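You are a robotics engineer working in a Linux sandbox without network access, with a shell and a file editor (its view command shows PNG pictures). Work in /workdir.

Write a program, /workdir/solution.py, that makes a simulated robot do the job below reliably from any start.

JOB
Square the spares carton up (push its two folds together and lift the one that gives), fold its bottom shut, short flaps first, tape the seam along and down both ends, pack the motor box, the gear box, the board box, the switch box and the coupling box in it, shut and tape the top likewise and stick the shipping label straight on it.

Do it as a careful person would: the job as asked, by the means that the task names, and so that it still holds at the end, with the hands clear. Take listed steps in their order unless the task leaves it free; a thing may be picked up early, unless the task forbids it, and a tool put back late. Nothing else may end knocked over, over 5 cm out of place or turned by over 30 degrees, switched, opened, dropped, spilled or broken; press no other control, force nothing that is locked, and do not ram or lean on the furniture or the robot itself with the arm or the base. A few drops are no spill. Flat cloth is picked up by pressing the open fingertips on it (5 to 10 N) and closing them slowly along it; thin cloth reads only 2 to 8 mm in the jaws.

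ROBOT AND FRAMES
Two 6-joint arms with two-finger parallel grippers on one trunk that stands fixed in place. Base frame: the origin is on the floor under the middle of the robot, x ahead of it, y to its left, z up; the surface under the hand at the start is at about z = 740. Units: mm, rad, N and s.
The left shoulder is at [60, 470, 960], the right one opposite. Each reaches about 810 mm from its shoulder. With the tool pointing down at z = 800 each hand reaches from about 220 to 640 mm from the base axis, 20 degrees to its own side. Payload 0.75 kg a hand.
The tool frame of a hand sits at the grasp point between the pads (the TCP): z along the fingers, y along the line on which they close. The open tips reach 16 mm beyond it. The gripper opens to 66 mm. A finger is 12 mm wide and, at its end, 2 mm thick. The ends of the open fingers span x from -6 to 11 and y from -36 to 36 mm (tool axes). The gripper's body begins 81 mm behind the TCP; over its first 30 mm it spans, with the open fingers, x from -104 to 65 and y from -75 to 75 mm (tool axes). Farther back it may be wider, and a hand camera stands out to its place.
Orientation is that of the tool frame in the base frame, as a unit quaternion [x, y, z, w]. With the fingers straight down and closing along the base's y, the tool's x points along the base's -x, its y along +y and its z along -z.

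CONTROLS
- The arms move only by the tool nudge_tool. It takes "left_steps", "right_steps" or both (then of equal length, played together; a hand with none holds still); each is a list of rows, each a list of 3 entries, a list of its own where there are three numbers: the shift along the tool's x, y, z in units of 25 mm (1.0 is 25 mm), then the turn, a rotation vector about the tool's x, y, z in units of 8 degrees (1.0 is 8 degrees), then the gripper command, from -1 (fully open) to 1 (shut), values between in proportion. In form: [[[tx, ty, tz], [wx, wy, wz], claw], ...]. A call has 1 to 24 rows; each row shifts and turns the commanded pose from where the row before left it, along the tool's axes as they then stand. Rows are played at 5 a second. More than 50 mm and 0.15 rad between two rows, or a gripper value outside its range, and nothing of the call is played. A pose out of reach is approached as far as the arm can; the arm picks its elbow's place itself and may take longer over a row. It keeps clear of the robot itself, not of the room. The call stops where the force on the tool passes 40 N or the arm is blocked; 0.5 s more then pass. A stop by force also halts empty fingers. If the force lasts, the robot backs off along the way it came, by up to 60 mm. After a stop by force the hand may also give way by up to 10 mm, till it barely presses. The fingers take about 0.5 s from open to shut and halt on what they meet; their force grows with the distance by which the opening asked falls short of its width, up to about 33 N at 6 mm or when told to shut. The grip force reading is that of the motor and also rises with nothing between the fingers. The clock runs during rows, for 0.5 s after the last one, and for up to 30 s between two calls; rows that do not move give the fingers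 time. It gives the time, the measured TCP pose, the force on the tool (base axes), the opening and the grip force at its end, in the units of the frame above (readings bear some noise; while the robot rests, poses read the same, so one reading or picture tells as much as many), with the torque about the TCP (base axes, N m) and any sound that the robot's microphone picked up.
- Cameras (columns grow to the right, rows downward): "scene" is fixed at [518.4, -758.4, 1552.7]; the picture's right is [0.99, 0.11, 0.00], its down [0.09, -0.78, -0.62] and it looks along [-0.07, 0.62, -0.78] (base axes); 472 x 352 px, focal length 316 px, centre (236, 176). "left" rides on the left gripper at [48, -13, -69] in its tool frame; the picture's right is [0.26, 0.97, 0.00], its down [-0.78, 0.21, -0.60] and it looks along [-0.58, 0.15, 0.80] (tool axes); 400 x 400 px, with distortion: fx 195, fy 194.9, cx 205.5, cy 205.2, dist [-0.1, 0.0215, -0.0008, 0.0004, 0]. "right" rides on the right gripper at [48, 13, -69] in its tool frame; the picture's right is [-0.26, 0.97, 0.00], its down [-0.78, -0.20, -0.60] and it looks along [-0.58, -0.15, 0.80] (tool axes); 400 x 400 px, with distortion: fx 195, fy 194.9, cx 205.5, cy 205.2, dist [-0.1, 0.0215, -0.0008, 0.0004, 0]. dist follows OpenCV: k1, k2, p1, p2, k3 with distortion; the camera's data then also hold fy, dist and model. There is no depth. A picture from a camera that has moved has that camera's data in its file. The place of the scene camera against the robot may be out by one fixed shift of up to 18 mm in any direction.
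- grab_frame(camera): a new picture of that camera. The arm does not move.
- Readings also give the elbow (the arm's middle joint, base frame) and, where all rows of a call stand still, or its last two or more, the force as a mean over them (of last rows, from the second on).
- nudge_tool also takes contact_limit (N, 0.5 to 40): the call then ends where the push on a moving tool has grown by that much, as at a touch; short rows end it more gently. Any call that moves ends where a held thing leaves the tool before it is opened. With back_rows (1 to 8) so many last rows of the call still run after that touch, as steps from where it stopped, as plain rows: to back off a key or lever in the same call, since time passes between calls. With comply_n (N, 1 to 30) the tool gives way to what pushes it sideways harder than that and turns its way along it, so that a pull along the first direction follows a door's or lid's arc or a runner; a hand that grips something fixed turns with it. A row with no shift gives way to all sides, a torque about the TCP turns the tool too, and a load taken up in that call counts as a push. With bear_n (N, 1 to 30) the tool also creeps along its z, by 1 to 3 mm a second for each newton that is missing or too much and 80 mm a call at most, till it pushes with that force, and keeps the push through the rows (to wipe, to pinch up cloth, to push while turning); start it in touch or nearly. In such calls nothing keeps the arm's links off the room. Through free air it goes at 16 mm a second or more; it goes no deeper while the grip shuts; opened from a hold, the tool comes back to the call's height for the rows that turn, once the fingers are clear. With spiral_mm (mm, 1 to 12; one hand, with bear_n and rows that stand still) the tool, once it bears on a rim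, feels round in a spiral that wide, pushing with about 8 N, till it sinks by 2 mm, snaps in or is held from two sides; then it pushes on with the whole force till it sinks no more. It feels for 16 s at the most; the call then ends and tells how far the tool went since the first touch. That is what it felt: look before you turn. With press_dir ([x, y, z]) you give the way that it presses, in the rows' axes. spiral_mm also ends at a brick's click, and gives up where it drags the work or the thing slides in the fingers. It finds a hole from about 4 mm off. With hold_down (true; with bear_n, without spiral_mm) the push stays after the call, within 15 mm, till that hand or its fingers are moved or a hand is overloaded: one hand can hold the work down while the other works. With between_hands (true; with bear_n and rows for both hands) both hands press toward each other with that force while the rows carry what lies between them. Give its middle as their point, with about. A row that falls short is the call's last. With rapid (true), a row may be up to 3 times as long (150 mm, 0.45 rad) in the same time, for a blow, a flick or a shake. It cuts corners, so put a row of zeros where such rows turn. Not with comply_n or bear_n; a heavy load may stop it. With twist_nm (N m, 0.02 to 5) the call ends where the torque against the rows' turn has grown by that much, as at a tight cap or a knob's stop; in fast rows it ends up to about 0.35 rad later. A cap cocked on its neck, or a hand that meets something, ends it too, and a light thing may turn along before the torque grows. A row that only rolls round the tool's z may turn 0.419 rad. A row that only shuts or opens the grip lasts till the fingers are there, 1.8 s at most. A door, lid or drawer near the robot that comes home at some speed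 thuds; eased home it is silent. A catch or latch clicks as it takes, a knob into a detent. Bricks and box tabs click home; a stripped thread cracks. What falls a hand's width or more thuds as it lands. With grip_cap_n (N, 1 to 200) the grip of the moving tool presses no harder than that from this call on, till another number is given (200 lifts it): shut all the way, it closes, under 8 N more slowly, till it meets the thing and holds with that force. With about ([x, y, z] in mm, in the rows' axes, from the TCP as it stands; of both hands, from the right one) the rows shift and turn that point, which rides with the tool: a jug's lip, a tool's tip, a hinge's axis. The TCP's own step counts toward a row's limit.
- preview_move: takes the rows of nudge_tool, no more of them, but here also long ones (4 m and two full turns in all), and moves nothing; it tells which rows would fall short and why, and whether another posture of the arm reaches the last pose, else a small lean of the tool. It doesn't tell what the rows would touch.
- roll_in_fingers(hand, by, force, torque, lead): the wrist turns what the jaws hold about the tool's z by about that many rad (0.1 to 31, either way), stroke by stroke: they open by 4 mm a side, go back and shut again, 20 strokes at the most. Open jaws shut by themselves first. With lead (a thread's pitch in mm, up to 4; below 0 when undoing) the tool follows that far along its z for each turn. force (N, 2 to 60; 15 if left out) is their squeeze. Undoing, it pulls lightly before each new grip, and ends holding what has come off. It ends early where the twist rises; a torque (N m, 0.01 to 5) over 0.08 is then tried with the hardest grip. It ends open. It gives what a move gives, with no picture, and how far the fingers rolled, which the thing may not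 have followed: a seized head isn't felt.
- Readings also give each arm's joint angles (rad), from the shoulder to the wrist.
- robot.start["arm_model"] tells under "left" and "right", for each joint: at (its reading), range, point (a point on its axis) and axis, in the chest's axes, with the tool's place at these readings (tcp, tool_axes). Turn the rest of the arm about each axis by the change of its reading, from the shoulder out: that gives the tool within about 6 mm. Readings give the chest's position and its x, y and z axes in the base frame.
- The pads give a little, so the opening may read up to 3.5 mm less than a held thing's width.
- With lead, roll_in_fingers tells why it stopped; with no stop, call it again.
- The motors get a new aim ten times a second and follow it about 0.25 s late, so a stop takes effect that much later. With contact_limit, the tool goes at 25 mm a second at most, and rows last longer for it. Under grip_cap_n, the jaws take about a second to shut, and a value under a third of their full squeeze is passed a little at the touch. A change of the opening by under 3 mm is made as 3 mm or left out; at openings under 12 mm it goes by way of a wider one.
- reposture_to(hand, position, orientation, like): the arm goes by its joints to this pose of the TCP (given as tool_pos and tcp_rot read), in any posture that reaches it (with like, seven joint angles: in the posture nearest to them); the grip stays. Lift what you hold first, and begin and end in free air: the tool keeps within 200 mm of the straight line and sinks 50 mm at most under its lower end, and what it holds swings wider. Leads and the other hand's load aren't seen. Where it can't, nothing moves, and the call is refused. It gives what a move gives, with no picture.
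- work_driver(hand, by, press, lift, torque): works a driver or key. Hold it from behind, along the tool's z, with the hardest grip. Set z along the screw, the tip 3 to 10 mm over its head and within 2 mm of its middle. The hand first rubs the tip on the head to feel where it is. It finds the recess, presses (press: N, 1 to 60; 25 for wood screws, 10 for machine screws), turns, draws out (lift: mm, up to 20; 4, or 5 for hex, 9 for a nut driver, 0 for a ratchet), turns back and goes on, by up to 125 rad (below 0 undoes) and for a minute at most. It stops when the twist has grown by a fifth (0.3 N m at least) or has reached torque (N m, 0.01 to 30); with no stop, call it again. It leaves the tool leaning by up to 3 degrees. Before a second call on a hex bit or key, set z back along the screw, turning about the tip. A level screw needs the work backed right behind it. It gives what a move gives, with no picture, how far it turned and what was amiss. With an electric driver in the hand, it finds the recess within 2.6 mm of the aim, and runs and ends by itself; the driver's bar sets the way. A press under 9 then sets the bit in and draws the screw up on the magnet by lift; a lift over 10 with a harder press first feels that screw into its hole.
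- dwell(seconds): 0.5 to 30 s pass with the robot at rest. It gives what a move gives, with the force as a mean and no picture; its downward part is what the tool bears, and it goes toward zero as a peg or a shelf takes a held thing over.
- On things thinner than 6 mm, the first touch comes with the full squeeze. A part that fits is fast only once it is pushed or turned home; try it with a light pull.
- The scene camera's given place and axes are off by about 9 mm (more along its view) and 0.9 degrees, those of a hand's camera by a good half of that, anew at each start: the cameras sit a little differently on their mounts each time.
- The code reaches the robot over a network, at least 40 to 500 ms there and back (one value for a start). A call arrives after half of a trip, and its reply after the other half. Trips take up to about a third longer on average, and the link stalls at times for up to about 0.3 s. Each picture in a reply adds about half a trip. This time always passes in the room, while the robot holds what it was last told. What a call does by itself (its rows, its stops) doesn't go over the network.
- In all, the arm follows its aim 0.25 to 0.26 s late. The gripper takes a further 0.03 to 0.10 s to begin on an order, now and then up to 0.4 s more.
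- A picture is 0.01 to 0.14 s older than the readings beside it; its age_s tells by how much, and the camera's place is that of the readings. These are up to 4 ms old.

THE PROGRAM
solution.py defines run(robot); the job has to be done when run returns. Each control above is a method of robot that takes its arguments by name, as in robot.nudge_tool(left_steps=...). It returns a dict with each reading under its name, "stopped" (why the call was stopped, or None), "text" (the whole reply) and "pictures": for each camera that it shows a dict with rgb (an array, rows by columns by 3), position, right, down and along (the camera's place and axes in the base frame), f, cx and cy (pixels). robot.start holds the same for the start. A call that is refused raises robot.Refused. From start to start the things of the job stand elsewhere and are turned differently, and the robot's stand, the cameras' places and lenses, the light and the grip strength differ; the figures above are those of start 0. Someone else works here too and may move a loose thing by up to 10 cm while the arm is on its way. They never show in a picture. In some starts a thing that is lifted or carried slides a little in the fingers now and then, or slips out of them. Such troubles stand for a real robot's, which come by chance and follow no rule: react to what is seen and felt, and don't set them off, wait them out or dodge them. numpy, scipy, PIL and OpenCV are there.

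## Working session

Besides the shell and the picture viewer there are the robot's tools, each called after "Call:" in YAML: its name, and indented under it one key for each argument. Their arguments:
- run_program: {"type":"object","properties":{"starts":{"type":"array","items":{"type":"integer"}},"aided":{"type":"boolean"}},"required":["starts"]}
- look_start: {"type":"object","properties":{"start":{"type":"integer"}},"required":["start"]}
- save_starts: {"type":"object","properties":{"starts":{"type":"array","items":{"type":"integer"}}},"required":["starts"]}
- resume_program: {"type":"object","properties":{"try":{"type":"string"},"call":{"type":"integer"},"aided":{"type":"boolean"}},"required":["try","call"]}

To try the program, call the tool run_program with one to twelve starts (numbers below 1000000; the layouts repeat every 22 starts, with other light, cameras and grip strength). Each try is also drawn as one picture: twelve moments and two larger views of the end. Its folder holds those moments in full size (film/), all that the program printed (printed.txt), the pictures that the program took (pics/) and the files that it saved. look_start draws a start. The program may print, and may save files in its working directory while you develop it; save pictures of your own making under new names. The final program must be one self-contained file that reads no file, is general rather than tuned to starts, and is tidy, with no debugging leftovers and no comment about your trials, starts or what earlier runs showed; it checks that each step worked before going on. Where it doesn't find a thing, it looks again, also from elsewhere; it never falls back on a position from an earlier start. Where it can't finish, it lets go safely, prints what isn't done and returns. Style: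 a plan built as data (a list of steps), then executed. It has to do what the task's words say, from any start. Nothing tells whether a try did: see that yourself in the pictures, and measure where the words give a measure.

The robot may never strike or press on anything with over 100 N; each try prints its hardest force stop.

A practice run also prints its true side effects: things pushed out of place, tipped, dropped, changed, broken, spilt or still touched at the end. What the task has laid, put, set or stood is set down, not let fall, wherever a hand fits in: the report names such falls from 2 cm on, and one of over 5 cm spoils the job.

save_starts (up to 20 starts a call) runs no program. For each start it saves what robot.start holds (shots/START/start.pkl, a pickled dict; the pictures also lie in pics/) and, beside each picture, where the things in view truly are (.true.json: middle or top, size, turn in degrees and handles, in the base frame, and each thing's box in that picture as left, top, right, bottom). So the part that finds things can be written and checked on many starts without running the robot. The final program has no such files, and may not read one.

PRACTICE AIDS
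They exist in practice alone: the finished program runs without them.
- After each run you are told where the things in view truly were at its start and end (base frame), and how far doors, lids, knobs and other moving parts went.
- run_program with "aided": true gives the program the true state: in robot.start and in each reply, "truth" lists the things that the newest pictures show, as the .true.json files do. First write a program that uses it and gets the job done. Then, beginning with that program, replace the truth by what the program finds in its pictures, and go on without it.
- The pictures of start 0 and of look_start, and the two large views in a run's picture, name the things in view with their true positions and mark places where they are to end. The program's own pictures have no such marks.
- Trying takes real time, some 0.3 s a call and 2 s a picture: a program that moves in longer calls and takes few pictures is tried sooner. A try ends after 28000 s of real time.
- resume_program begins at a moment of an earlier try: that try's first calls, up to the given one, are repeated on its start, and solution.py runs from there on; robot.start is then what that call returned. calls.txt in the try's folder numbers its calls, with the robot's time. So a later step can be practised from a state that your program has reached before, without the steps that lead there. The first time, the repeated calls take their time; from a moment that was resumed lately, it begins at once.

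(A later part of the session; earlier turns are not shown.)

```bash
cd /workdir; ls; wc -l src/*.py; cat src/f_arms.py
```

```text
__pycache__
dev
pics
runs
shots
solution.py
src
start0
tools
v
   302 src/a_geometry.py
   155 src/b_things.py
   236 src/c_vision.py
   133 src/d_calibration.py
   158 src/e_survey.py
   289 src/f_arms.py
   125 src/g_bench.py
    91 src/h_prepare.py
   291 src/i_boxes.py
   231 src/j_erect.py
   247 src/k_closing.py
   269 src/l_taping.py
    62 src/m_flip.py
    55 src/n_packing.py
   171 src/o_label.py
    62 src/y_site.py
    89 src/z_plan.py
  2966 total


# ------------------------------------------------------------------ motion

ROWS, ROW_SHIFT, ROW_TURN = 24, 49.5, 0.149
STIFFNESS = vec(76, 160, 220, 45, 42, 12)
GRAVITY = vec(0, 0, -9.81)
STRAIGHT_WRIST = 0.25
TRAVEL_ROOM = 22.0
TABLE_TOP = block(vec(700, -200, TABLE - 50), np.eye(3), (1000, 2200, 100))
NOTHING = np.zeros((0, 4))
UPRIGHT, EITHER_WRIST = (False,), (False, True)


def joint_path(hand, route):
    """Postures along a route of postures, at most one row apart."""
    path = [route[0]]
    for a, b in zip(route, route[1:]):
        position, axes = forward(hand, np.linspace(a, b, 13))
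        shift = np.linalg.norm(np.diff(position, axis=0), axis=1).max()
        twist = np.linalg.norm(np.diff(axes, axis=0), axis=(1, 2)).max() / np.sqrt(2)
        count = int(np.ceil(max(12 * shift / 46, 12 * twist / 0.14, np.abs(b - a).max() / 0.2)))
        path += list(np.linspace(a, b, count + 1)[1:])


class Arm:
    """One arm's aim, what it holds, and the commands that get it there despite sag and friction."""

    def __init__(self, hand, aim):
        self.hand, self.aim, self.gap = hand, aim, OPEN
        self.sense, self.bias, self.friction = np.zeros((3, 6))
        self.command, self.command_known = forward(hand, aim), False
        self.force = np.zeros(3)
        self.hold(NOTHING)

    def hold(self, balls, mass=0.0, middle=np.zeros(3), contact=vec(0, 0, TIP)):
        """Say what the hand holds, and with which point it pushes; all in the tool frame."""
        self.held, self.mass, self.middle, self.contact = balls, mass, middle, contact

    @property
    def pose(self):
        return forward(self.hand, self.aim)

    @property
    def waypoint(self):
        return self.pose + (self.gap, self.force)

    @property
    def flipped(self):
        return self.aim[4] < 0

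    def balls(self, postures, gap):
        return arm_balls(self.hand, postures, np.vstack([self.held, hand_balls(self.hand, gap)]))

    def order(self, q, offset):
        """Take q as the aim; gives the joint angles to command for it."""
        self.sense = np.clip(self.sense + (q - self.aim) / 0.004, -1, 1)
        self.aim = q
        position, axes, elbow, wrist, _ = links(self.hand, q)
        own = joint_torques(self.hand, q, [
            (0.3 * SHOULDER[self.hand] + 0.7 * elbow, 0.8 * GRAVITY, 2),
            ((elbow + wrist) / 2, 0.75 * GRAVITY, 3), (wrist + axes[:, 2] * 75, 0.85 * GRAVITY, 6)])
        load = joint_torques(self.hand, q, [(position + axes @ self.middle, self.mass * GRAVITY, 6),
                                            (position + axes @ self.contact, -self.force, 6)])
        sag = own * vec(0, 0.0028, 0.0027, 0.017, 0.004, 0) + load / STIFFNESS
        self.friction = vec(0.0047, 0.0032 + 0.0012 * abs(own[1]), 0.008, 0.002, 0.0016, 0.005)
        command = q - offset - sag - self.bias + self.friction * self.sense
        command[2] = max(command[2], CRANK + 0.2)
        return command

    def row(self, q, gap, force, offset):
        """The row of nudge_tool that leads toward a posture, an opening and a push."""
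        self.force = force
        shift, axes = compose(invert(self.command), forward(self.hand, self.order(q, offset)))
        shift, twist = (np.round(step * limit / max(limit, norm(step)), 6)
                        for step, limit in ((shift, ROW_SHIFT), (spin_of(axes), ROW_TURN)))
        self.command, self.gap = compose(self.command, (shift, spin(twist))), gap
        return [(shift / 25).tolist(), (twist / np.radians(8)).tolist(), float(1 - 2 * gap / OPEN)]


class Rig:
    """The robot in true coordinates.

    A waypoint is (position, axes, opening of the fingers), and may have a force to push with.
    """

    def __init__(self, robot):
        self.robot, self.reading = robot, robot.start
        self.calibration = Calibration(robot.start)
        self.arms = {hand: Arm(hand, joints(robot.start, hand)) for hand in HANDS}
        self.things = {'table': [TABLE_TOP], 'platform': [PLATFORM]}
        self.random = np.random.default_rng(1)
        self.heard = ''

    def posture(self, hand):
        return joints(self.reading, hand) + self.calibration.offset[hand]

    def pose(self, hand):
        return forward(hand, self.posture(hand))

    def gap(self, hand):
        return self.reading[f'{hand}_finger_gap']

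    def lag(self, hand):
        """How far the point with which the tool pushes is from where it should be."""
        arm, (position, axes) = self.arms[hand], self.pose(hand)
        return position - arm.pose[0] + (axes - arm.pose[1]) @ arm.contact

    def look(self, camera, shrink=1):
        self.reading = {**self.reading, **self.robot.grab_frame(camera=camera)}
        view = self.calibration.place(View(self.reading, camera, shrink))
        for hand, arm in self.arms.items():
            view.hide_balls(arm.balls(self.posture(hand), SHUT)[:len(arm.held)], 8)
        return view

    def call(self, control, hands, **arguments):
        """Use a control that moves; after a stop, the arms carry on from where they are."""
        try:
            self.reading = getattr(self.robot, control)(**arguments)
            self.heard += self.reading.get('heard') or ''
            trouble = self.reading['stopped']
            if not trouble and 'out of reach' in self.reading['text']:
                trouble = 'a pose was out of reach'
        except self.robot.Refused as refusal:
            trouble = f'refused: {refusal}'
        if trouble:
            for hand in hands:
                arm = self.arms[hand]
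                arm.aim, arm.force = self.posture(hand), np.zeros(3)
                arm.sense, arm.bias = np.zeros(6), np.zeros(6)
                arm.command, arm.command_known = forward(hand, joints(self.reading, hand)), False
            raise (Slipped if 'left the tool' in trouble else Failed)(trouble)

    def play(self, stages, **options):
        """Run each hand through its list of (posture, opening, force), one row for each.

        Card that leaves open fingers stops a call like a lost load; such a call is carried on.
        """
        first = 0
        while first < min(map(len, stages.values())):
            rows = {f'{hand}_steps': [self.arms[hand].row(*state, self.calibration.offset[hand])
                                      for state in stage[first:first + ROWS]]
                    for hand, stage in stages.items()}
            try:
                self.call('nudge_tool', stages, **rows, **options)
                first += ROWS
            except Slipped as stop:
                row = re.search(r'row (\d+)', str(stop))
                first += int(row[1]) - 1 if row else 0
                if any(len(self.arms[hand].held) or stage[first][1] == SHUT
                       for hand, stage in stages.items()):
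                    raise

    def reposture(self, hand, q):
        arm = self.arms[hand]
        command = arm.order(q, self.calibration.offset[hand])
        arm.command, arm.command_known = forward(hand, command), True
        self.call('reposture_to', [hand], hand=hand, position=arm.command[0].tolist(),
                  orientation=Rotation.from_matrix(arm.command[1]).as_quat().tolist(),
                  like=np.insert(command * MIRROR[hand], 2, 0).tolist())

    def together(self, paths, stride=36.0, swing=0.12, **options):
        """Straight moves through each hand's waypoints, at most stride mm and swing rad a row."""
        if not all(map(len, paths.values())):
            return
        paths = {hand: [self.arms[hand].waypoint] + list(points) for hand, points in paths.items()}
        counts = np.max([[max(step_count(a, b, stride, swing),
                              int(2.4 * norm(force_of(b) - force_of(a)) / stride))
                          for a, b in zip(points, points[1:])] for points in paths.values()], axis=0)
        stages = {hand: [] for hand in paths}
        for hand, points in paths.items():
            flipped = self.arms[hand].flipped
            if follow(hand, points, flipped, self.calibration.offset[hand])[1] < -6:
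                raise Failed(f'the {hand} arm cannot follow its way')
            for a, b, count in zip(points, points[1:], counts):
                gaps = np.linspace(a[2] if min(a[2], b[2]) >= 12 else b[2], b[2], count + 1)
                forces = np.linspace(force_of(a), force_of(b), count + 1)
                postures = [inverse(hand, pose, flipped)[0] for pose in blend(a, b, count)]
                stages[hand] += zip(postures, gaps[1:], forces[1:])
        self.play(stages, **options)

    def move(self, hand, points, stride=36.0, swing=0.12, **options):
        self.together({hand: points}, stride, swing, **options)

    def shift(self, hand, shift, stride=36.0):
        self.move(hand, [shifted(self.arms[hand].waypoint[:3], shift)], stride)

    def grip(self, hand, gap, **options):
        arm = self.arms[hand]
        self.play({hand: [(arm.aim, gap, arm.force)] * 2}, **options)

    def settle(self, hand):
        """In free air, take out the arm's error; what friction cannot account for is its bias."""
        arm = self.arms[hand]
        for _ in range(3):
            if norm(self.lag(hand)) < 1.5:
                return
            error = self.posture(hand) - arm.aim
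            strain = error - arm.friction * arm.sense
            arm.bias = arm.bias + strain - np.clip(strain, -arm.friction, arm.friction)
            arm.sense = -np.sign(error)
            self.play({hand: [(arm.aim, arm.gap, arm.force)] * 2})

    def room(self, hand, postures, gap, touched=(), without=()):
        """The arm's clearance in each posture; fingers and load may be touching some things."""
        arm, other = self.arms[hand], self.arms[OTHER[hand]]
        balls = arm.balls(postures, gap)
        room = np.full(balls.shape[:-1], 200.0)
        if 'arm' not in without:
            room = room_to_balls(balls, other.balls(other.aim, other.gap))
        tool = np.s_[..., :-len(FOREARM_BALLS) - len(UPPER_ARM_BALLS)]
        room[tool] = np.minimum(room, room_to_balls(balls, np.array([[*SHOULDER[hand], 110]])))[tool]
        for first, names in ((0, set(self.things) - set(touched)),
                             (len(arm.held) + FINGER_BALLS, set(self.things) & set(touched))):
            blocks = [part for name in names - set(without) for part in self.things[name]]
            if blocks:
                room[..., first:] = np.minimum(room[..., first:],
                                               room_to_blocks(balls[..., first:, :], blocks))
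        return room.min(-1)

    def path_through(self, hand, points, flips):
        """Postures through the waypoints with the handier of the wrist's two ways, and the slack."""
        aim, offset = self.arms[hand].aim, self.calibration.offset[hand]
        return max((follow(hand, points, flipped, offset) for flipped in flips),
                   key=lambda way: min(way[1], 20) - np.abs(way[0][0] - aim).sum() / 2)

    def ease(self, hand, points, touched=(), without=('arm',), flips=EITHER_WRIST):
        """The margin, in mm, by which an arm can follow waypoints clear of everything."""
        path, slack = self.path_through(hand, points, flips)
        if slack < 0:
            return slack
        gap = max(point[2] for point in points)
        return min(slack, self.room(hand, path, gap, touched, without).min())

    def route(self, hand, goal, gap):
        """Postures of a free way: the straight one, ever higher ones, then ones that swerve."""
        ends = np.array([self.arms[hand].aim, goal])
        room_at_ends = self.room(hand, ends, gap)
        lift, inset = vec(0, -1, 0, 0, 0, 0), vec(1, 1, 3, 1, 1, 1) / 10
        lifts = sorted(itertools.product((0, 0.12, 0.25, 0.45), repeat=2), key=sum)
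        least, best_vias, best_path = np.inf, None, None
        for attempt in range(400):
            if attempt < len(lifts):
                vias = np.linspace(*(ends + np.outer(lifts[attempt], lift)), 3)
            else:
                swerve = self.random.normal(size=(3, 6)) * vec(3, 2, 3, 5, 4, 5) * [[1], [3], [1]]
                vias = np.clip(best_vias + swerve * self.random.uniform(0.05, 0.5) / 10,
                               LOWEST + inset, HIGHEST - inset)
            path = joint_path(hand, [ends[0], *vias, goal])
            away = np.abs(path[:, None] - ends).max(2)
            need = np.minimum(TRAVEL_ROOM, (room_at_ends - 2 + 40 * away).min(1))
            lack = (need - self.room(hand, path, gap)).max() + 100 * (path < LOWEST).any()
            if lack <= 0:
                return path
            if lack + len(path) / 10 < least:
                least, best_vias, best_path = lack + len(path) / 10, vias, path
        if least - len(best_path) / 10 > TRAVEL_ROOM / 2:
            raise Failed(f'no free way for the {hand} arm')
        return best_path

    def travel(self, hand, goal, gap):
        """Go to a posture by a free way; rows cannot straighten the wrist, so repostures do that."""
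        arm = self.arms[hand]
        path, stage = self.route(hand, goal, gap), []
        arm.bias, arm.force = np.zeros(6), np.zeros(3)
        if not arm.command_known:
            self.reposture(hand, arm.aim)
        bent = np.abs(path[:, 4]) > STRAIGHT_WRIST
        bent[[0, -1]] = True
        for i in np.flatnonzero(bent)[1:]:
            if arm.command_known and bent[i - 1] and path[i - 1, 4] * path[i, 4] > 0:
                stage.append((path[i], gap, arm.force))
                continue
            self.play({hand: stage})
            stage = []
            try:
                self.reposture(hand, path[i])
            except Failed as trouble:
                if i == len(path) - 1 or not str(trouble).startswith('refused'):
                    raise
        self.play({hand: stage + [(goal, gap, arm.force)]})

    def enter(self, hand, points, flips=EITHER_WRIST):
        """Go to the first of the waypoints, in a posture from which the others can be followed."""
        path, slack = self.path_through(hand, points, flips)
        if slack < -5:
            raise Failed(f'out of the {hand} arm\'s reach')
        self.travel(hand, path[0], points[0][2])
```

```bash
cd /workdir; cat src/k_closing.py src/l_taping.py
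```

```text
# -------------------------------------------------- steps: folding the flaps

FLARE = -8.0


def see_standing(bench, free_hands=HANDS, doubt=(8, 8, 4), views=()):
    """Find the standing carton anew; gives by how much it is off where it was thought to be."""
    before = bench.carton
    skews = not before.shut_below and max(before.upper[2:]) <= 0
    bench.see_carton(lambda v: replace(before, centre=vec(*v[:2], before.centre[2]),
                                       axes=yawed(v[2]), opening=v[3] if skews else 90.0),
                     (*before.centre[:2], before.yaw, before.opening), (*doubt, 12 if skews else 0.1),
                     free_hands, views)
    return np.abs(corners(bench.carton.blocks()) - corners(before.blocks())).max()


def flared(carton, angle=FLARE):
    return carton.folded(front=angle, back=angle)


def front_flap_grip(carton, gap=SHUT):
    return carton.pinch('front', carton.upper[2], -30, -20, gap)


def flaring_ways(carton, site):
    """Each hand's waypoints to pinch a long flap, lift the carton onto the site and bend the flap."""
    placed = Carton.standing(*site, shut_below=carton.shut_below).opened(carton.opening)
    stages = [replace(tube, centre=tube.centre + UP * 9) for tube in (carton, placed)]
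    stages += [flared(placed, angle) for angle in (0, -13, -26, FLARE)]
    return {hand: [drawn_back(grip(carton), 70, OPEN), grip(carton, OPEN)] + list(map(grip, stages))
            for hand, grip in zip(HANDS, (back_flap_grip, front_flap_grip))}


def right_flap_way(carton):
    """The right hand pinches its short flap, squares the tube by it and folds the flap half way.

    An open tube is worked well past square first, so that its creases give and it stays square.
    """
    def grip(opening, angle=0, gap=SHUT):
        return carton.opened(opening).pinch('right', angle, -50, 35, gap, 80)

    square = 90 if carton.shut_below else 91
    openings = [] if carton.shut_below else [*np.linspace(carton.opening, 132, 7)[1:], 118, 104, square]
    first = grip(carton.opening, 0, OPEN)
    return ([drawn_back(first, 60, OPEN), first] + [grip(opening) for opening in openings]
            + [pushing(grip(square, angle), -UP * force)
               for angle, force in ((0, 7), (10, 9), (24, 9), (39, 9), (54, 7))])


def right_stroke_way(carton):
    """The outer fingertip strokes the flap down.

    In the open tube it creases the flap so far that it stays down, and comes out again.
    Over the contents it goes on to hold the flap.
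    """
    stations = [(58, -61, 35, 53, 12, 69), (70, -62, 35, 46, 22, 70), (84, -60, 35, 34, 32, 68)]
    if carton.shut_below:
        stations += [(94, -48, 30, 14, 34, 66), (96, -25, 20, -12, 28, 62), (95, -5, 12, -35, 12, 50)]
    else:
        stations += [(angle, -58, 36, tilt, 34, radius) for angle, tilt, radius in (
            (100, 20, 64), (120, 12, 56), (138, 11, 50), (110, 11, 52), (80, 11, 58))]
    return [carton.stroke('right', *station) for station in stations]


def right_flap_hold(carton):
    """The right hand's waypoints to keep its flap down from outside, clear of the back flap."""
    point = carton.stroke('right', 95, 36, 0, -46, SHUT, 34)
    return [shifted(point[:3], UP * 45), point, pushing(point, -UP * 7)]


def bracing_way(carton):
    """The right hand astride the front flap's end, one fingertip on its flap, one on the wall."""
    axes = carton.pinch('front', -20, 0, -57)[1]
    inner = -np.sign(axes[:, 1] @ carton.axes[:, 1])
    wide, narrow = (carton.press('right', 98, 51, 32, axes, gap, inner * gap / 2) for gap in (60, 37))
    return [shifted(wide[:3], carton.axes @ vec(-40, 10, 75)), shifted(wide[:3], UP * 25),
            pushing(wide, -UP * 6), pushing(narrow, -UP * 6)]


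def straddle(carton, short, roll=0.0, gap=OPEN):
    """The left hand astride the back flap's end, its inner fingertip on the left flap."""
    axes = carton.pinch('back', roll, 0, 50 - roll / 10)[1]
    inner = np.sign(axes[:, 1] @ carton.axes[:, 1])
    radius = np.interp(short, (15, 75, 104), (73, 55, 36))
    along = np.interp(short, (12, 36, 90), (-48, -31, -33))
    return carton.press('left', short, along, radius, axes, gap, inner * gap / 2)


def left_flap_way(carton):
    way = [straddle(carton, short) for short in (-18, 0, 12, 24, 36, 50, 64)]
    return [shifted(way[0], carton.axes @ vec(15, 0, 60))] + way


def back_flap_way(carton):
    """The outer finger folds the back flap, while the inner one keeps the left flap under it.

    At the end it slides to and fro along the flap, so that friction cannot keep it off its place.
    """
    def harder(point, forward, down):
        return pushing(point, point[3] + carton.axes @ vec(0, forward, -down))

    way = [straddle(carton, 76), straddle(carton, 88)]
    way += [harder(straddle(carton, 100, roll, gap), forward, down)
            for roll, gap, forward, down in ((0, 66, 1, 2), (25, 62, 3, 3), (45, 52, 6, 5),
                                             (49, 39, 8, 6), (49, 29, 8, 5))]
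    return way + [harder(carton.stroke('back', angle, along, 45, tilt, gap, radius), forward, down)
                  for angle, along, tilt, gap, radius, forward, down in (
                      (69, 86, 36, 30, 42, 6, 3), (71, 86, 20, 50, 42, 5, 2),
                      (80, 84, 4, 62, 44, 3.5, 1.5), (90, 80, -6, 54, 48, 2.5, 1),
                      (90, 52, -10, 12, 56, 0.5, 1), (90, 88, -10, 12, 56, 0, 1),
                      (90, 66, -10, 12, 56, 0, 1))]


def back_flap_hold(carton):
    return pushing(carton.stroke('back', 90, 70, 45, -12, SHUT, 56), -UP * 13)


def front_flap_way(carton):
    """The right hand's fingertip folds the front flap; at the end it feels that the flap is there."""
    axes = carton.pinch('front', -30, 0, -25)[1]
    way = [carton.press('front', angle, 18, np.interp(angle, (30, 90), (75, 62)), axes)
           for angle in (-30, -12, 0, 15, 30, 45, 60, 75, 90)]
    return [shifted(way[0], UP * 70)] + way + [pushing(way[-1], -UP * 11)]


def seam_hold(carton):
    """The left hand's waypoints from holding the back flap to holding both across the seam."""
    def astride(tilt, force):
        return pushing(carton.stroke('back', 90, 70, 50, tilt, 60, 56), -UP * force)
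    return [astride(-12, 10), astride(0, 15)]


def left_closing_way(carton):
    """All that the left hand does, without leaving the carton, till the seam is taped."""
    hold, square = back_flap_grip(carton, OPEN), carton.opened(90)
    return ([drawn_back(hold, 70, OPEN), hold] + left_flap_way(square) + back_flap_way(square)
            + seam_hold(square) + edge_hold(square))


def right_closing_way(carton):
    square = carton.opened(90)
    return right_flap_way(carton) + right_stroke_way(square) + right_flap_hold(square)


def flare_long_flaps(bench):
    """Bend the long flaps outward, so that the short ones pass freely between them."""
    see_standing(bench)
    ways = flaring_ways(bench.carton, bench.site)
    bench.make_way('left', ways['left'])
    for hand, way in ways.items():
        bench.enter(hand, way)
    if see_standing(bench, ()) > 20:
        raise Failed('the carton has been moved')
    ways = flaring_ways(bench.carton, bench.site)
    for hand, way in ways.items():
        pinch_flap(bench, hand, way[1])
    bench.together({hand: way[2:] for hand, way in ways.items()}, 7, 0.06)
    bench.put_carton(flared(Carton.standing(*bench.site, shut_below=bench.carton.shut_below))
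                     .opened(bench.carton.opening))
    for hand in HANDS[::-1]:
        let_go(bench, hand, OPEN, 80)
    see_standing(bench)
    square = bench.carton.opened(90)
    if norm((vec(*square.centre[:2], square.yaw) - bench.site) * (1, 1, 3)) > 26:
        raise Failed('the carton does not stand on its site')


def fold_right_flap(bench):
    """The left hand holds the carton by its back flap while the right one folds the right flap."""
    see_standing(bench)
    bench.make_way('left', left_closing_way(bench.carton))
    bench.enter('left', left_closing_way(bench.carton))
    bench.enter('right', right_closing_way(bench.carton))
    if see_standing(bench, ()) > 20:
        raise Failed('the carton has been moved')
    hold, way = back_flap_grip(bench.carton, OPEN), right_flap_way(bench.carton)
    pinch_flap(bench, 'left', hold)
    bench.move('left', [pushing(back_flap_grip(bench.carton), -UP * 6)], 8)
    pinch_flap(bench, 'right', way[1])
    bench.move('right', way[2:-4], 12, 0.07)
    bench.move('right', way[-4:], 7, 0.07)
    bench.put_carton(bench.carton.opened(90).folded(right=90))
    bench.move('right', right_stroke_way(bench.carton), 7, 0.07)
    if bench.carton.shut_below:
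        bench.move('right', right_flap_hold(bench.carton)[1:], 10)
    else:
        bench.shift('right', UP * 90, 20)
        grip = front_flap_grip(bench.carton, OPEN)
        bench.enter('right', [drawn_back(grip, 60, OPEN), grip])
        pinch_flap(bench, 'right', grip)
        bench.move('right', [pushing(front_flap_grip(bench.carton), -UP * 8)], 8)


def let_go(bench, hand, gap, distance):
    here = bench.arms[hand].pose
    bench.move(hand, [drawn_back(here, 0, gap)] * 2 + [drawn_back(here, distance, gap)], 20)


def fold_left_flap(bench):
    let_go(bench, 'left', 44, 75)
    see_standing(bench, ())
    way = left_flap_way(bench.carton)
    bench.move('left', way[:2], 25)
    bench.move('left', way[2:], 7)
    bench.put_carton(bench.carton.opened(90).folded(left=90))


def fold_back_flap(bench):
    carton = bench.carton
    if not carton.shut_below:
        let_go(bench, 'right', OPEN, 60)
        way = bracing_way(carton)
        bench.enter('right', way)
        bench.move('right', way[1:], 12)
    bench.move('left', back_flap_way(carton) + [back_flap_hold(carton)], 7, 0.06)
    bench.put_carton(carton.folded(back=90))
    if carton.shut_below:
        bench.shift('right', carton.axes @ vec(-25, 0, 30), 10)
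        bench.shift('right', carton.axes @ vec(-15, 0, 80), 25)
    else:
        bench.move('right', bracing_way(carton)[-2::-1], 15)
    see_standing(bench, ())


def fold_front_flap(bench):
    """The left hand pulls against the right one's push, lest the carton sway and slide away."""
    for pull in (4.5, 6.5, 6.5):
        way, hold = front_flap_way(bench.carton), back_flap_hold(bench.carton)
        pulls = [pushing(hold, hold[3] + bench.carton.axes[:, 1] * pull * share)
                 for share in (0.4, 0.8, 1, 1, 0.9, 0.6, 0.3, 0, 0)]
        bench.enter('right', way)
        bench.move('right', way[1:2], 20)
        bench.together({'left': pulls, 'right': way[2:]}, 8)
        if bench.lag('right')[2] > -11:
            break
        bench.shift('right', UP * 150, 20)
        see_standing(bench, (), (15, 15, 8))
    else:
        raise Failed('the front flap does not fold')
    bench.put_carton(bench.carton.folded(front=90))
    bench.move('right', way[-2:-1], 8)
    bench.move('left', seam_hold(bench.carton), 7, 0.06)
    bench.shift('right', UP * 20, 8)
    bench.shift('right', UP * 70)
    see_standing(bench, ())


# ------------------------------------------------------------ steps: taping

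GUN_MASS, GUN_HANDLE_WIDTH, GUN_GAP = 0.33, 22.0, 54.0
GUN_TAKEN, GUN_CARRIED = vec(-48, 0, -3, 35, 0), vec(-51, 0, -3.5, 51.5, 0)
HOVER = 14.0


@dataclass
class Stretch:
    """A part of the tape's way: the stations in the air before it, and those on the card.

    A station is the roller's middle along the seam and above it, and the gun's slope.
    The roller may be off the card's plane by leeway; the tape is heard to rip as it sticks.
    """
    approach: list
    stations: list
    normal: tuple = (0, 0, 1)
    force: float = 6.0
    leeway: float = 4.0
    rips: int = 2


FAR_END = Stretch([(-170, 62, 70), (-160, -10, 84)], [(-136, -46, 86), (-136, -4, 86)],
                  (-1, 0, 0), 6.0, 14)
SEAM = [Stretch([(-150, 30, 80)], [(-112, 12, 76), (-50, 12, 76)]),
        Stretch([], [(-56, 12, 76), (10, 12, 74)]),
        Stretch([], [(4, 12, 74), (70, 12, 72)]),
        Stretch([], [(64, 12, 72), (116, 12, 70)])]
NEAR_END = Stretch([(150, 22, 44), (154, -6, 24)], [(136, -16, 20), (136, -46, 20)],
                   (1, 0, 0), 4.5, 10)
CUT = [(152, 10, 36), (110, 70, 52), (50, 80, 58)]
STRETCHES = [FAR_END, *SEAM, NEAR_END]
TAPING = [station for part in STRETCHES for station in part.approach + part.stations] + CUT


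def tool_on_gun(grip):
    """The tool's pose in the gun's frame; grip is its place on the handle, its lean and its skew."""
    lean, skew = grip[3:]
    axes = yawed(skew) @ axes_zy(vec(sin(lean), 0, -cos(lean)), vec(0, -1, 0))
    return grip[:3] + vec(0, HANDLE[0, 1], 0), axes


def gun_way(carton, grip, stations, shift=(0, 0, 0)):
    """Waypoints that lead the gun's roller through the stations, shifted along the carton's axes."""
    (left, front, _), way = carton.axes.T, []
    for along, above, slope in stations:
        axes = np.column_stack([-left * cos(slope) - UP * sin(slope),
                                UP * cos(slope) - left * sin(slope), front])
        pose = carton.at(*vec(along, 0, above) + shift) - axes @ ROLLER, axes
        way.append(compose(pose, tool_on_gun(grip)) + (SHUT,))
    return way


def hold_gun(arm, grip):
    origin, axes = invert(tool_on_gun(grip))
    balls = np.column_stack([origin + GUN_BALLS[:, :3] @ axes.T, GUN_BALLS[:, 3]])
    arm.hold(balls, GUN_MASS, origin + axes @ ROLL, origin + axes @ ROLLER)


def edge_hold(carton):
    """The left hand's waypoints to hold the carton down beside the gun's way."""
    toward = heading(carton.yaw + 150, 32)
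    axes = axes_zx(toward, cross(toward, UP))
    point = touching(carton.at(84, -68, 0), UP, axes, SHUT)
    return [shifted(point, UP * 35), pushing(point, -UP * 7)]


def on_lying_gun(place, grip, gap, rise):
    """Waypoints from above the lying gun down to a grip on it."""
    point = compose(gun_lying(*place), tool_on_gun(grip)) + (gap,)
    return [shifted(point, UP * rise), point]


def see_lying_gun(bench):
    """Find the gun anew with the right hand's camera; gives by how much it is off."""
    before = bench.gun
    views = [bench.look('right')]
    match = locate(lambda v: gun_red_parts(gun_lying(*v)), before, (6, 6, 3),
                   [Sight.of(views[0], 'red')])
    place = match.values if match.good(0.6, 40) else None
    for height in (260, 380):
        if place is None:
            views += [bench.peek(vec(*before[:2], TABLE), height, 'right'), bench.look('scene')]
            place = find_gun(views, cells_near(bench.things['gun'], 200))
    if place is None:
        raise Failed('the tape gun is not to be seen')
    place[2] = before[2] + (place[2] - before[2] + 180) % 360 - 180
    bench.put_gun(place)
    return norm((place - before) * (1, 1, 2)) + 100 * (len(views) > 1)


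def see_held_gun(bench):
    """Find how the gun sits in the fingers."""
    if abs(bench.gap('right') + 1 - GUN_HANDLE_WIDTH) > 5:
        raise Slipped('the tape gun is gone from the fingers')
    view, tool = bench.look('right'), bench.pose('right')
    view.hidden = view.border
    for spread in vec(4, 2, 3, 4, 2), vec(15, 3, 6, 10, 3):
        match = locate(lambda grip: gun_red_parts(compose(tool, invert(tool_on_gun(grip)))),
                       bench.gun_grip, spread, [Sight.of(view, 'red')])
        if match.good(0.45, 90):
            bench.gun_grip = match.values
            break
    hold_gun(bench.arms['right'], bench.gun_grip)


def take_gun(bench):
    """Grip the handle from the side; the gun then droops till its handle rests against the hand."""
    for _ in range(3):
        bench.enter('right', on_lying_gun(bench.gun, GUN_TAKEN, GUN_GAP, 90), UPRIGHT)
        if see_lying_gun(bench) < 25:
            break
    if norm((bench.gun - bench.gun_home) * (1, 1, 2)) > 30:
        bench.gun_home = bench.gun
    bench.move('right', on_lying_gun(bench.gun, GUN_TAKEN, GUN_GAP, 40), 10)
    bench.settle('right')
    bench.grip('right', SHUT)
    if abs(bench.gap('right') + 1 - GUN_HANDLE_WIDTH) > 4.5:
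        raise Failed('the fingers did not close on the gun\'s handle')
    bench.gun_grip, bench.gun_aside, bench.things['gun'] = GUN_CARRIED, 0.0, []
    bench.move('right', [pushing(on_lying_gun(bench.gun, GUN_TAKEN, SHUT, 40)[0], UP * 3)], 5)
    hold_gun(bench.arms['right'], GUN_CARRIED)
    bench.move('right', on_lying_gun(bench.gun, GUN_CARRIED, SHUT, 110)[:1], 10, 0.06)
    see_held_gun(bench)
    if norm(bench.gun_grip[:3] - GUN_CARRIED[:3]) > 12:
        lay_gun_down(bench)
        raise Failed('the gun sat badly in the fingers')


def roll_tape(bench, stretch):
    """Press the roller on and roll it along; where no tape is heard, try beside that line."""
    carton, normal, before = bench.carton, vec(*stretch.normal), bench.heard.count('rip')

    def lead(stations, aside, height, stride, force=0.0):
        shift = vec(0, bench.gun_aside + aside, 0) + normal * height
        for steeper in (0, 3, 6, 9):
            way = gun_way(carton, bench.gun_grip, [(a, b, c + steeper) for a, b, c in stations], shift)
            if not way or bench.path_through('right', way, UPRIGHT)[1] > 0:
                break
        bench.move('right', [pushing(point, carton.axes @ normal * -force) for point in way],
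                   stride, 0.06)

    height, first, last = 0.0, stretch.stations[:1], stretch.stations[-1:]
    lead(stretch.approach, 0, 0, 14)
    for aside in (0, -9, 9, -18, 18):
        see_held_gun(bench)
        lead(first, aside, height + HOVER, 14)
        bench.settle('right')
        for _ in range(4):
            lead(first, aside, height, 4, stretch.force)
            error = bench.lag('right') @ carton.axes @ normal
            if abs(error) < stretch.leeway:
                break
            height += error
            if abs(height) > 28:
                raise Failed('the roller does not meet the carton where it should')
        lead(stretch.stations[1:], aside, height, 4, stretch.force)
        caught = bench.lag('right')[2] > 15
        lead(last, aside, height + HOVER, 6)
        if not caught and bench.heard.count('rip') - before >= stretch.rips:
            bench.gun_aside += aside
            return
    raise Failed('the tape does not stick')


def tape_far_end(bench):
    bench.enter('right', gun_way(bench.carton, bench.gun_grip, TAPING), UPRIGHT)
    roll_tape(bench, FAR_END)


def tape_seam(bench):
    """Once the tape holds the flaps, the left hand moves out of the gun's way."""
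    roll_tape(bench, SEAM[0])
    bench.shift('left', UP * 25, 8)
    way = edge_hold(bench.carton)
    bench.move('left', way[:1], 20, 0.1)
    bench.move('left', way[1:], 8)
    for stretch in SEAM[1:]:
        roll_tape(bench, stretch)


def tape_near_end(bench):
    roll_tape(bench, NEAR_END)
    cut_tape(bench)


def cut_tape(bench):
    bench.move('right', gun_way(bench.carton, bench.gun_grip, CUT), 12, 0.06)
    bench.shift('left', UP * 40, 10)


def lay_gun_down(bench):
    """The gun lands on its nose and settles flat as the hand comes down."""
    arm = bench.arms['right']
    see_held_gun(bench)
    landing = vec(*bench.gun_grip[:3], GUN_TAKEN[3], bench.gun_grip[4])
    above, down = on_lying_gun(bench.gun_home, landing, SHUT, 70)
    bench.enter('right', on_lying_gun(bench.gun_home, bench.gun_grip, SHUT, 100)[:1] + [above, down],
                UPRIGHT)
    bench.move('right', [above], 10, 0.06)
    bench.settle('right')
    bench.move('right', [pushing(down, -UP * 4)], 5)
    arm.hold(NOTHING)
    bench.move('right', [down], 4)
    bench.grip('right', GUN_GAP)
    bench.put_gun(bench.gun_home)
    bench.move('right', on_lying_gun(bench.gun, GUN_TAKEN, GUN_GAP, 90)[:1], 15)
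    see_lying_gun(bench)


def return_gun(bench):
    bench.rest('left')
    if not bench.things['gun']:
        lay_gun_down(bench)


def tape_shown(view, carton, stretch):
    """At each station: 1 if the seam is more orange than the card beside it, else -1; 0 if hidden."""
    normal, shown = vec(*stretch.normal), []
    if (view.pose[0] - carton.at(*vec(LENGTH / 2, 0, 0) * normal)) @ carton.axes @ normal < 40:
        return np.zeros(3)
    for along, above, _ in np.linspace(*stretch.stations, 3):
        point = vec(along, 0, above) - 12 * normal
        point = np.clip(point, (-124, 0, -40), (124, 0, -10)) if normal[0] else point * (0.95, 0, 0)
        pixels = view.project(np.array([carton.at(*point + (0, aside, 0))
                                        for aside in (-8, 8, -52, 52)]))
        orange = view.sample(view.red - view.blue, pixels)
        in_sight = not view.sample(view.hidden, pixels, 1).any()
        shown.append(in_sight * np.sign(orange[:2].mean() - orange[2:].mean() - 0.12))
    return vec(*shown)


def bare_stretches(bench):
    """Look at the carton from beyond either end; gives the stretches where tape is missing."""
    carton, views, votes = bench.carton, [bench.look('scene')], np.zeros((len(STRETCHES), 3))

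    def nudge(values):
        return replace(carton, centre=carton.centre + values[:3], axes=yawed(carton.yaw + values[3]))

    for hand, sign in zip(HANDS, (1, -1)):
        end = carton.at(sign * LENGTH / 2, 0, 0)
        toward = unit(sign * carton.axes[:, 0] + unit((SHOULDER[hand] - end) * (1, 1, 0)))
        views.append(bench.peek(end, 130, hand, toward, 200))
        bench.rest(hand)
    for view in views:
        match = locate(lambda v: corners(nudge(v).blocks()), np.zeros(4), (7, 7, 5, 2),
                       [bench.sight_of(view, 'carton', 'brown')])
        votes += [tape_shown(bench.calibration.place(view), nudge(match.values), stretch)
                  for stretch in STRETCHES]
    return [stretch for stretch, vote in zip(STRETCHES, votes) if vote.min() < 0]


def mend_tape(bench):
    """Where a part of the tape is missing, a second strip is run over the first."""
    see_standing(bench)
    bare = bare_stretches(bench)
    if bare:
        take_gun(bench)
        way = edge_hold(bench.carton)
        bench.enter('left', way)
        bench.move('left', way[1:], 8)
        bench.enter('right', gun_way(bench.carton, bench.gun_grip, TAPING), UPRIGHT)
        for stretch in STRETCHES:
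            roll_tape(bench, replace(stretch, rips=int(stretch in bare)))
        cut_tape(bench)
        return_gun(bench)
        raise Failed('a second strip of tape was needed')
```

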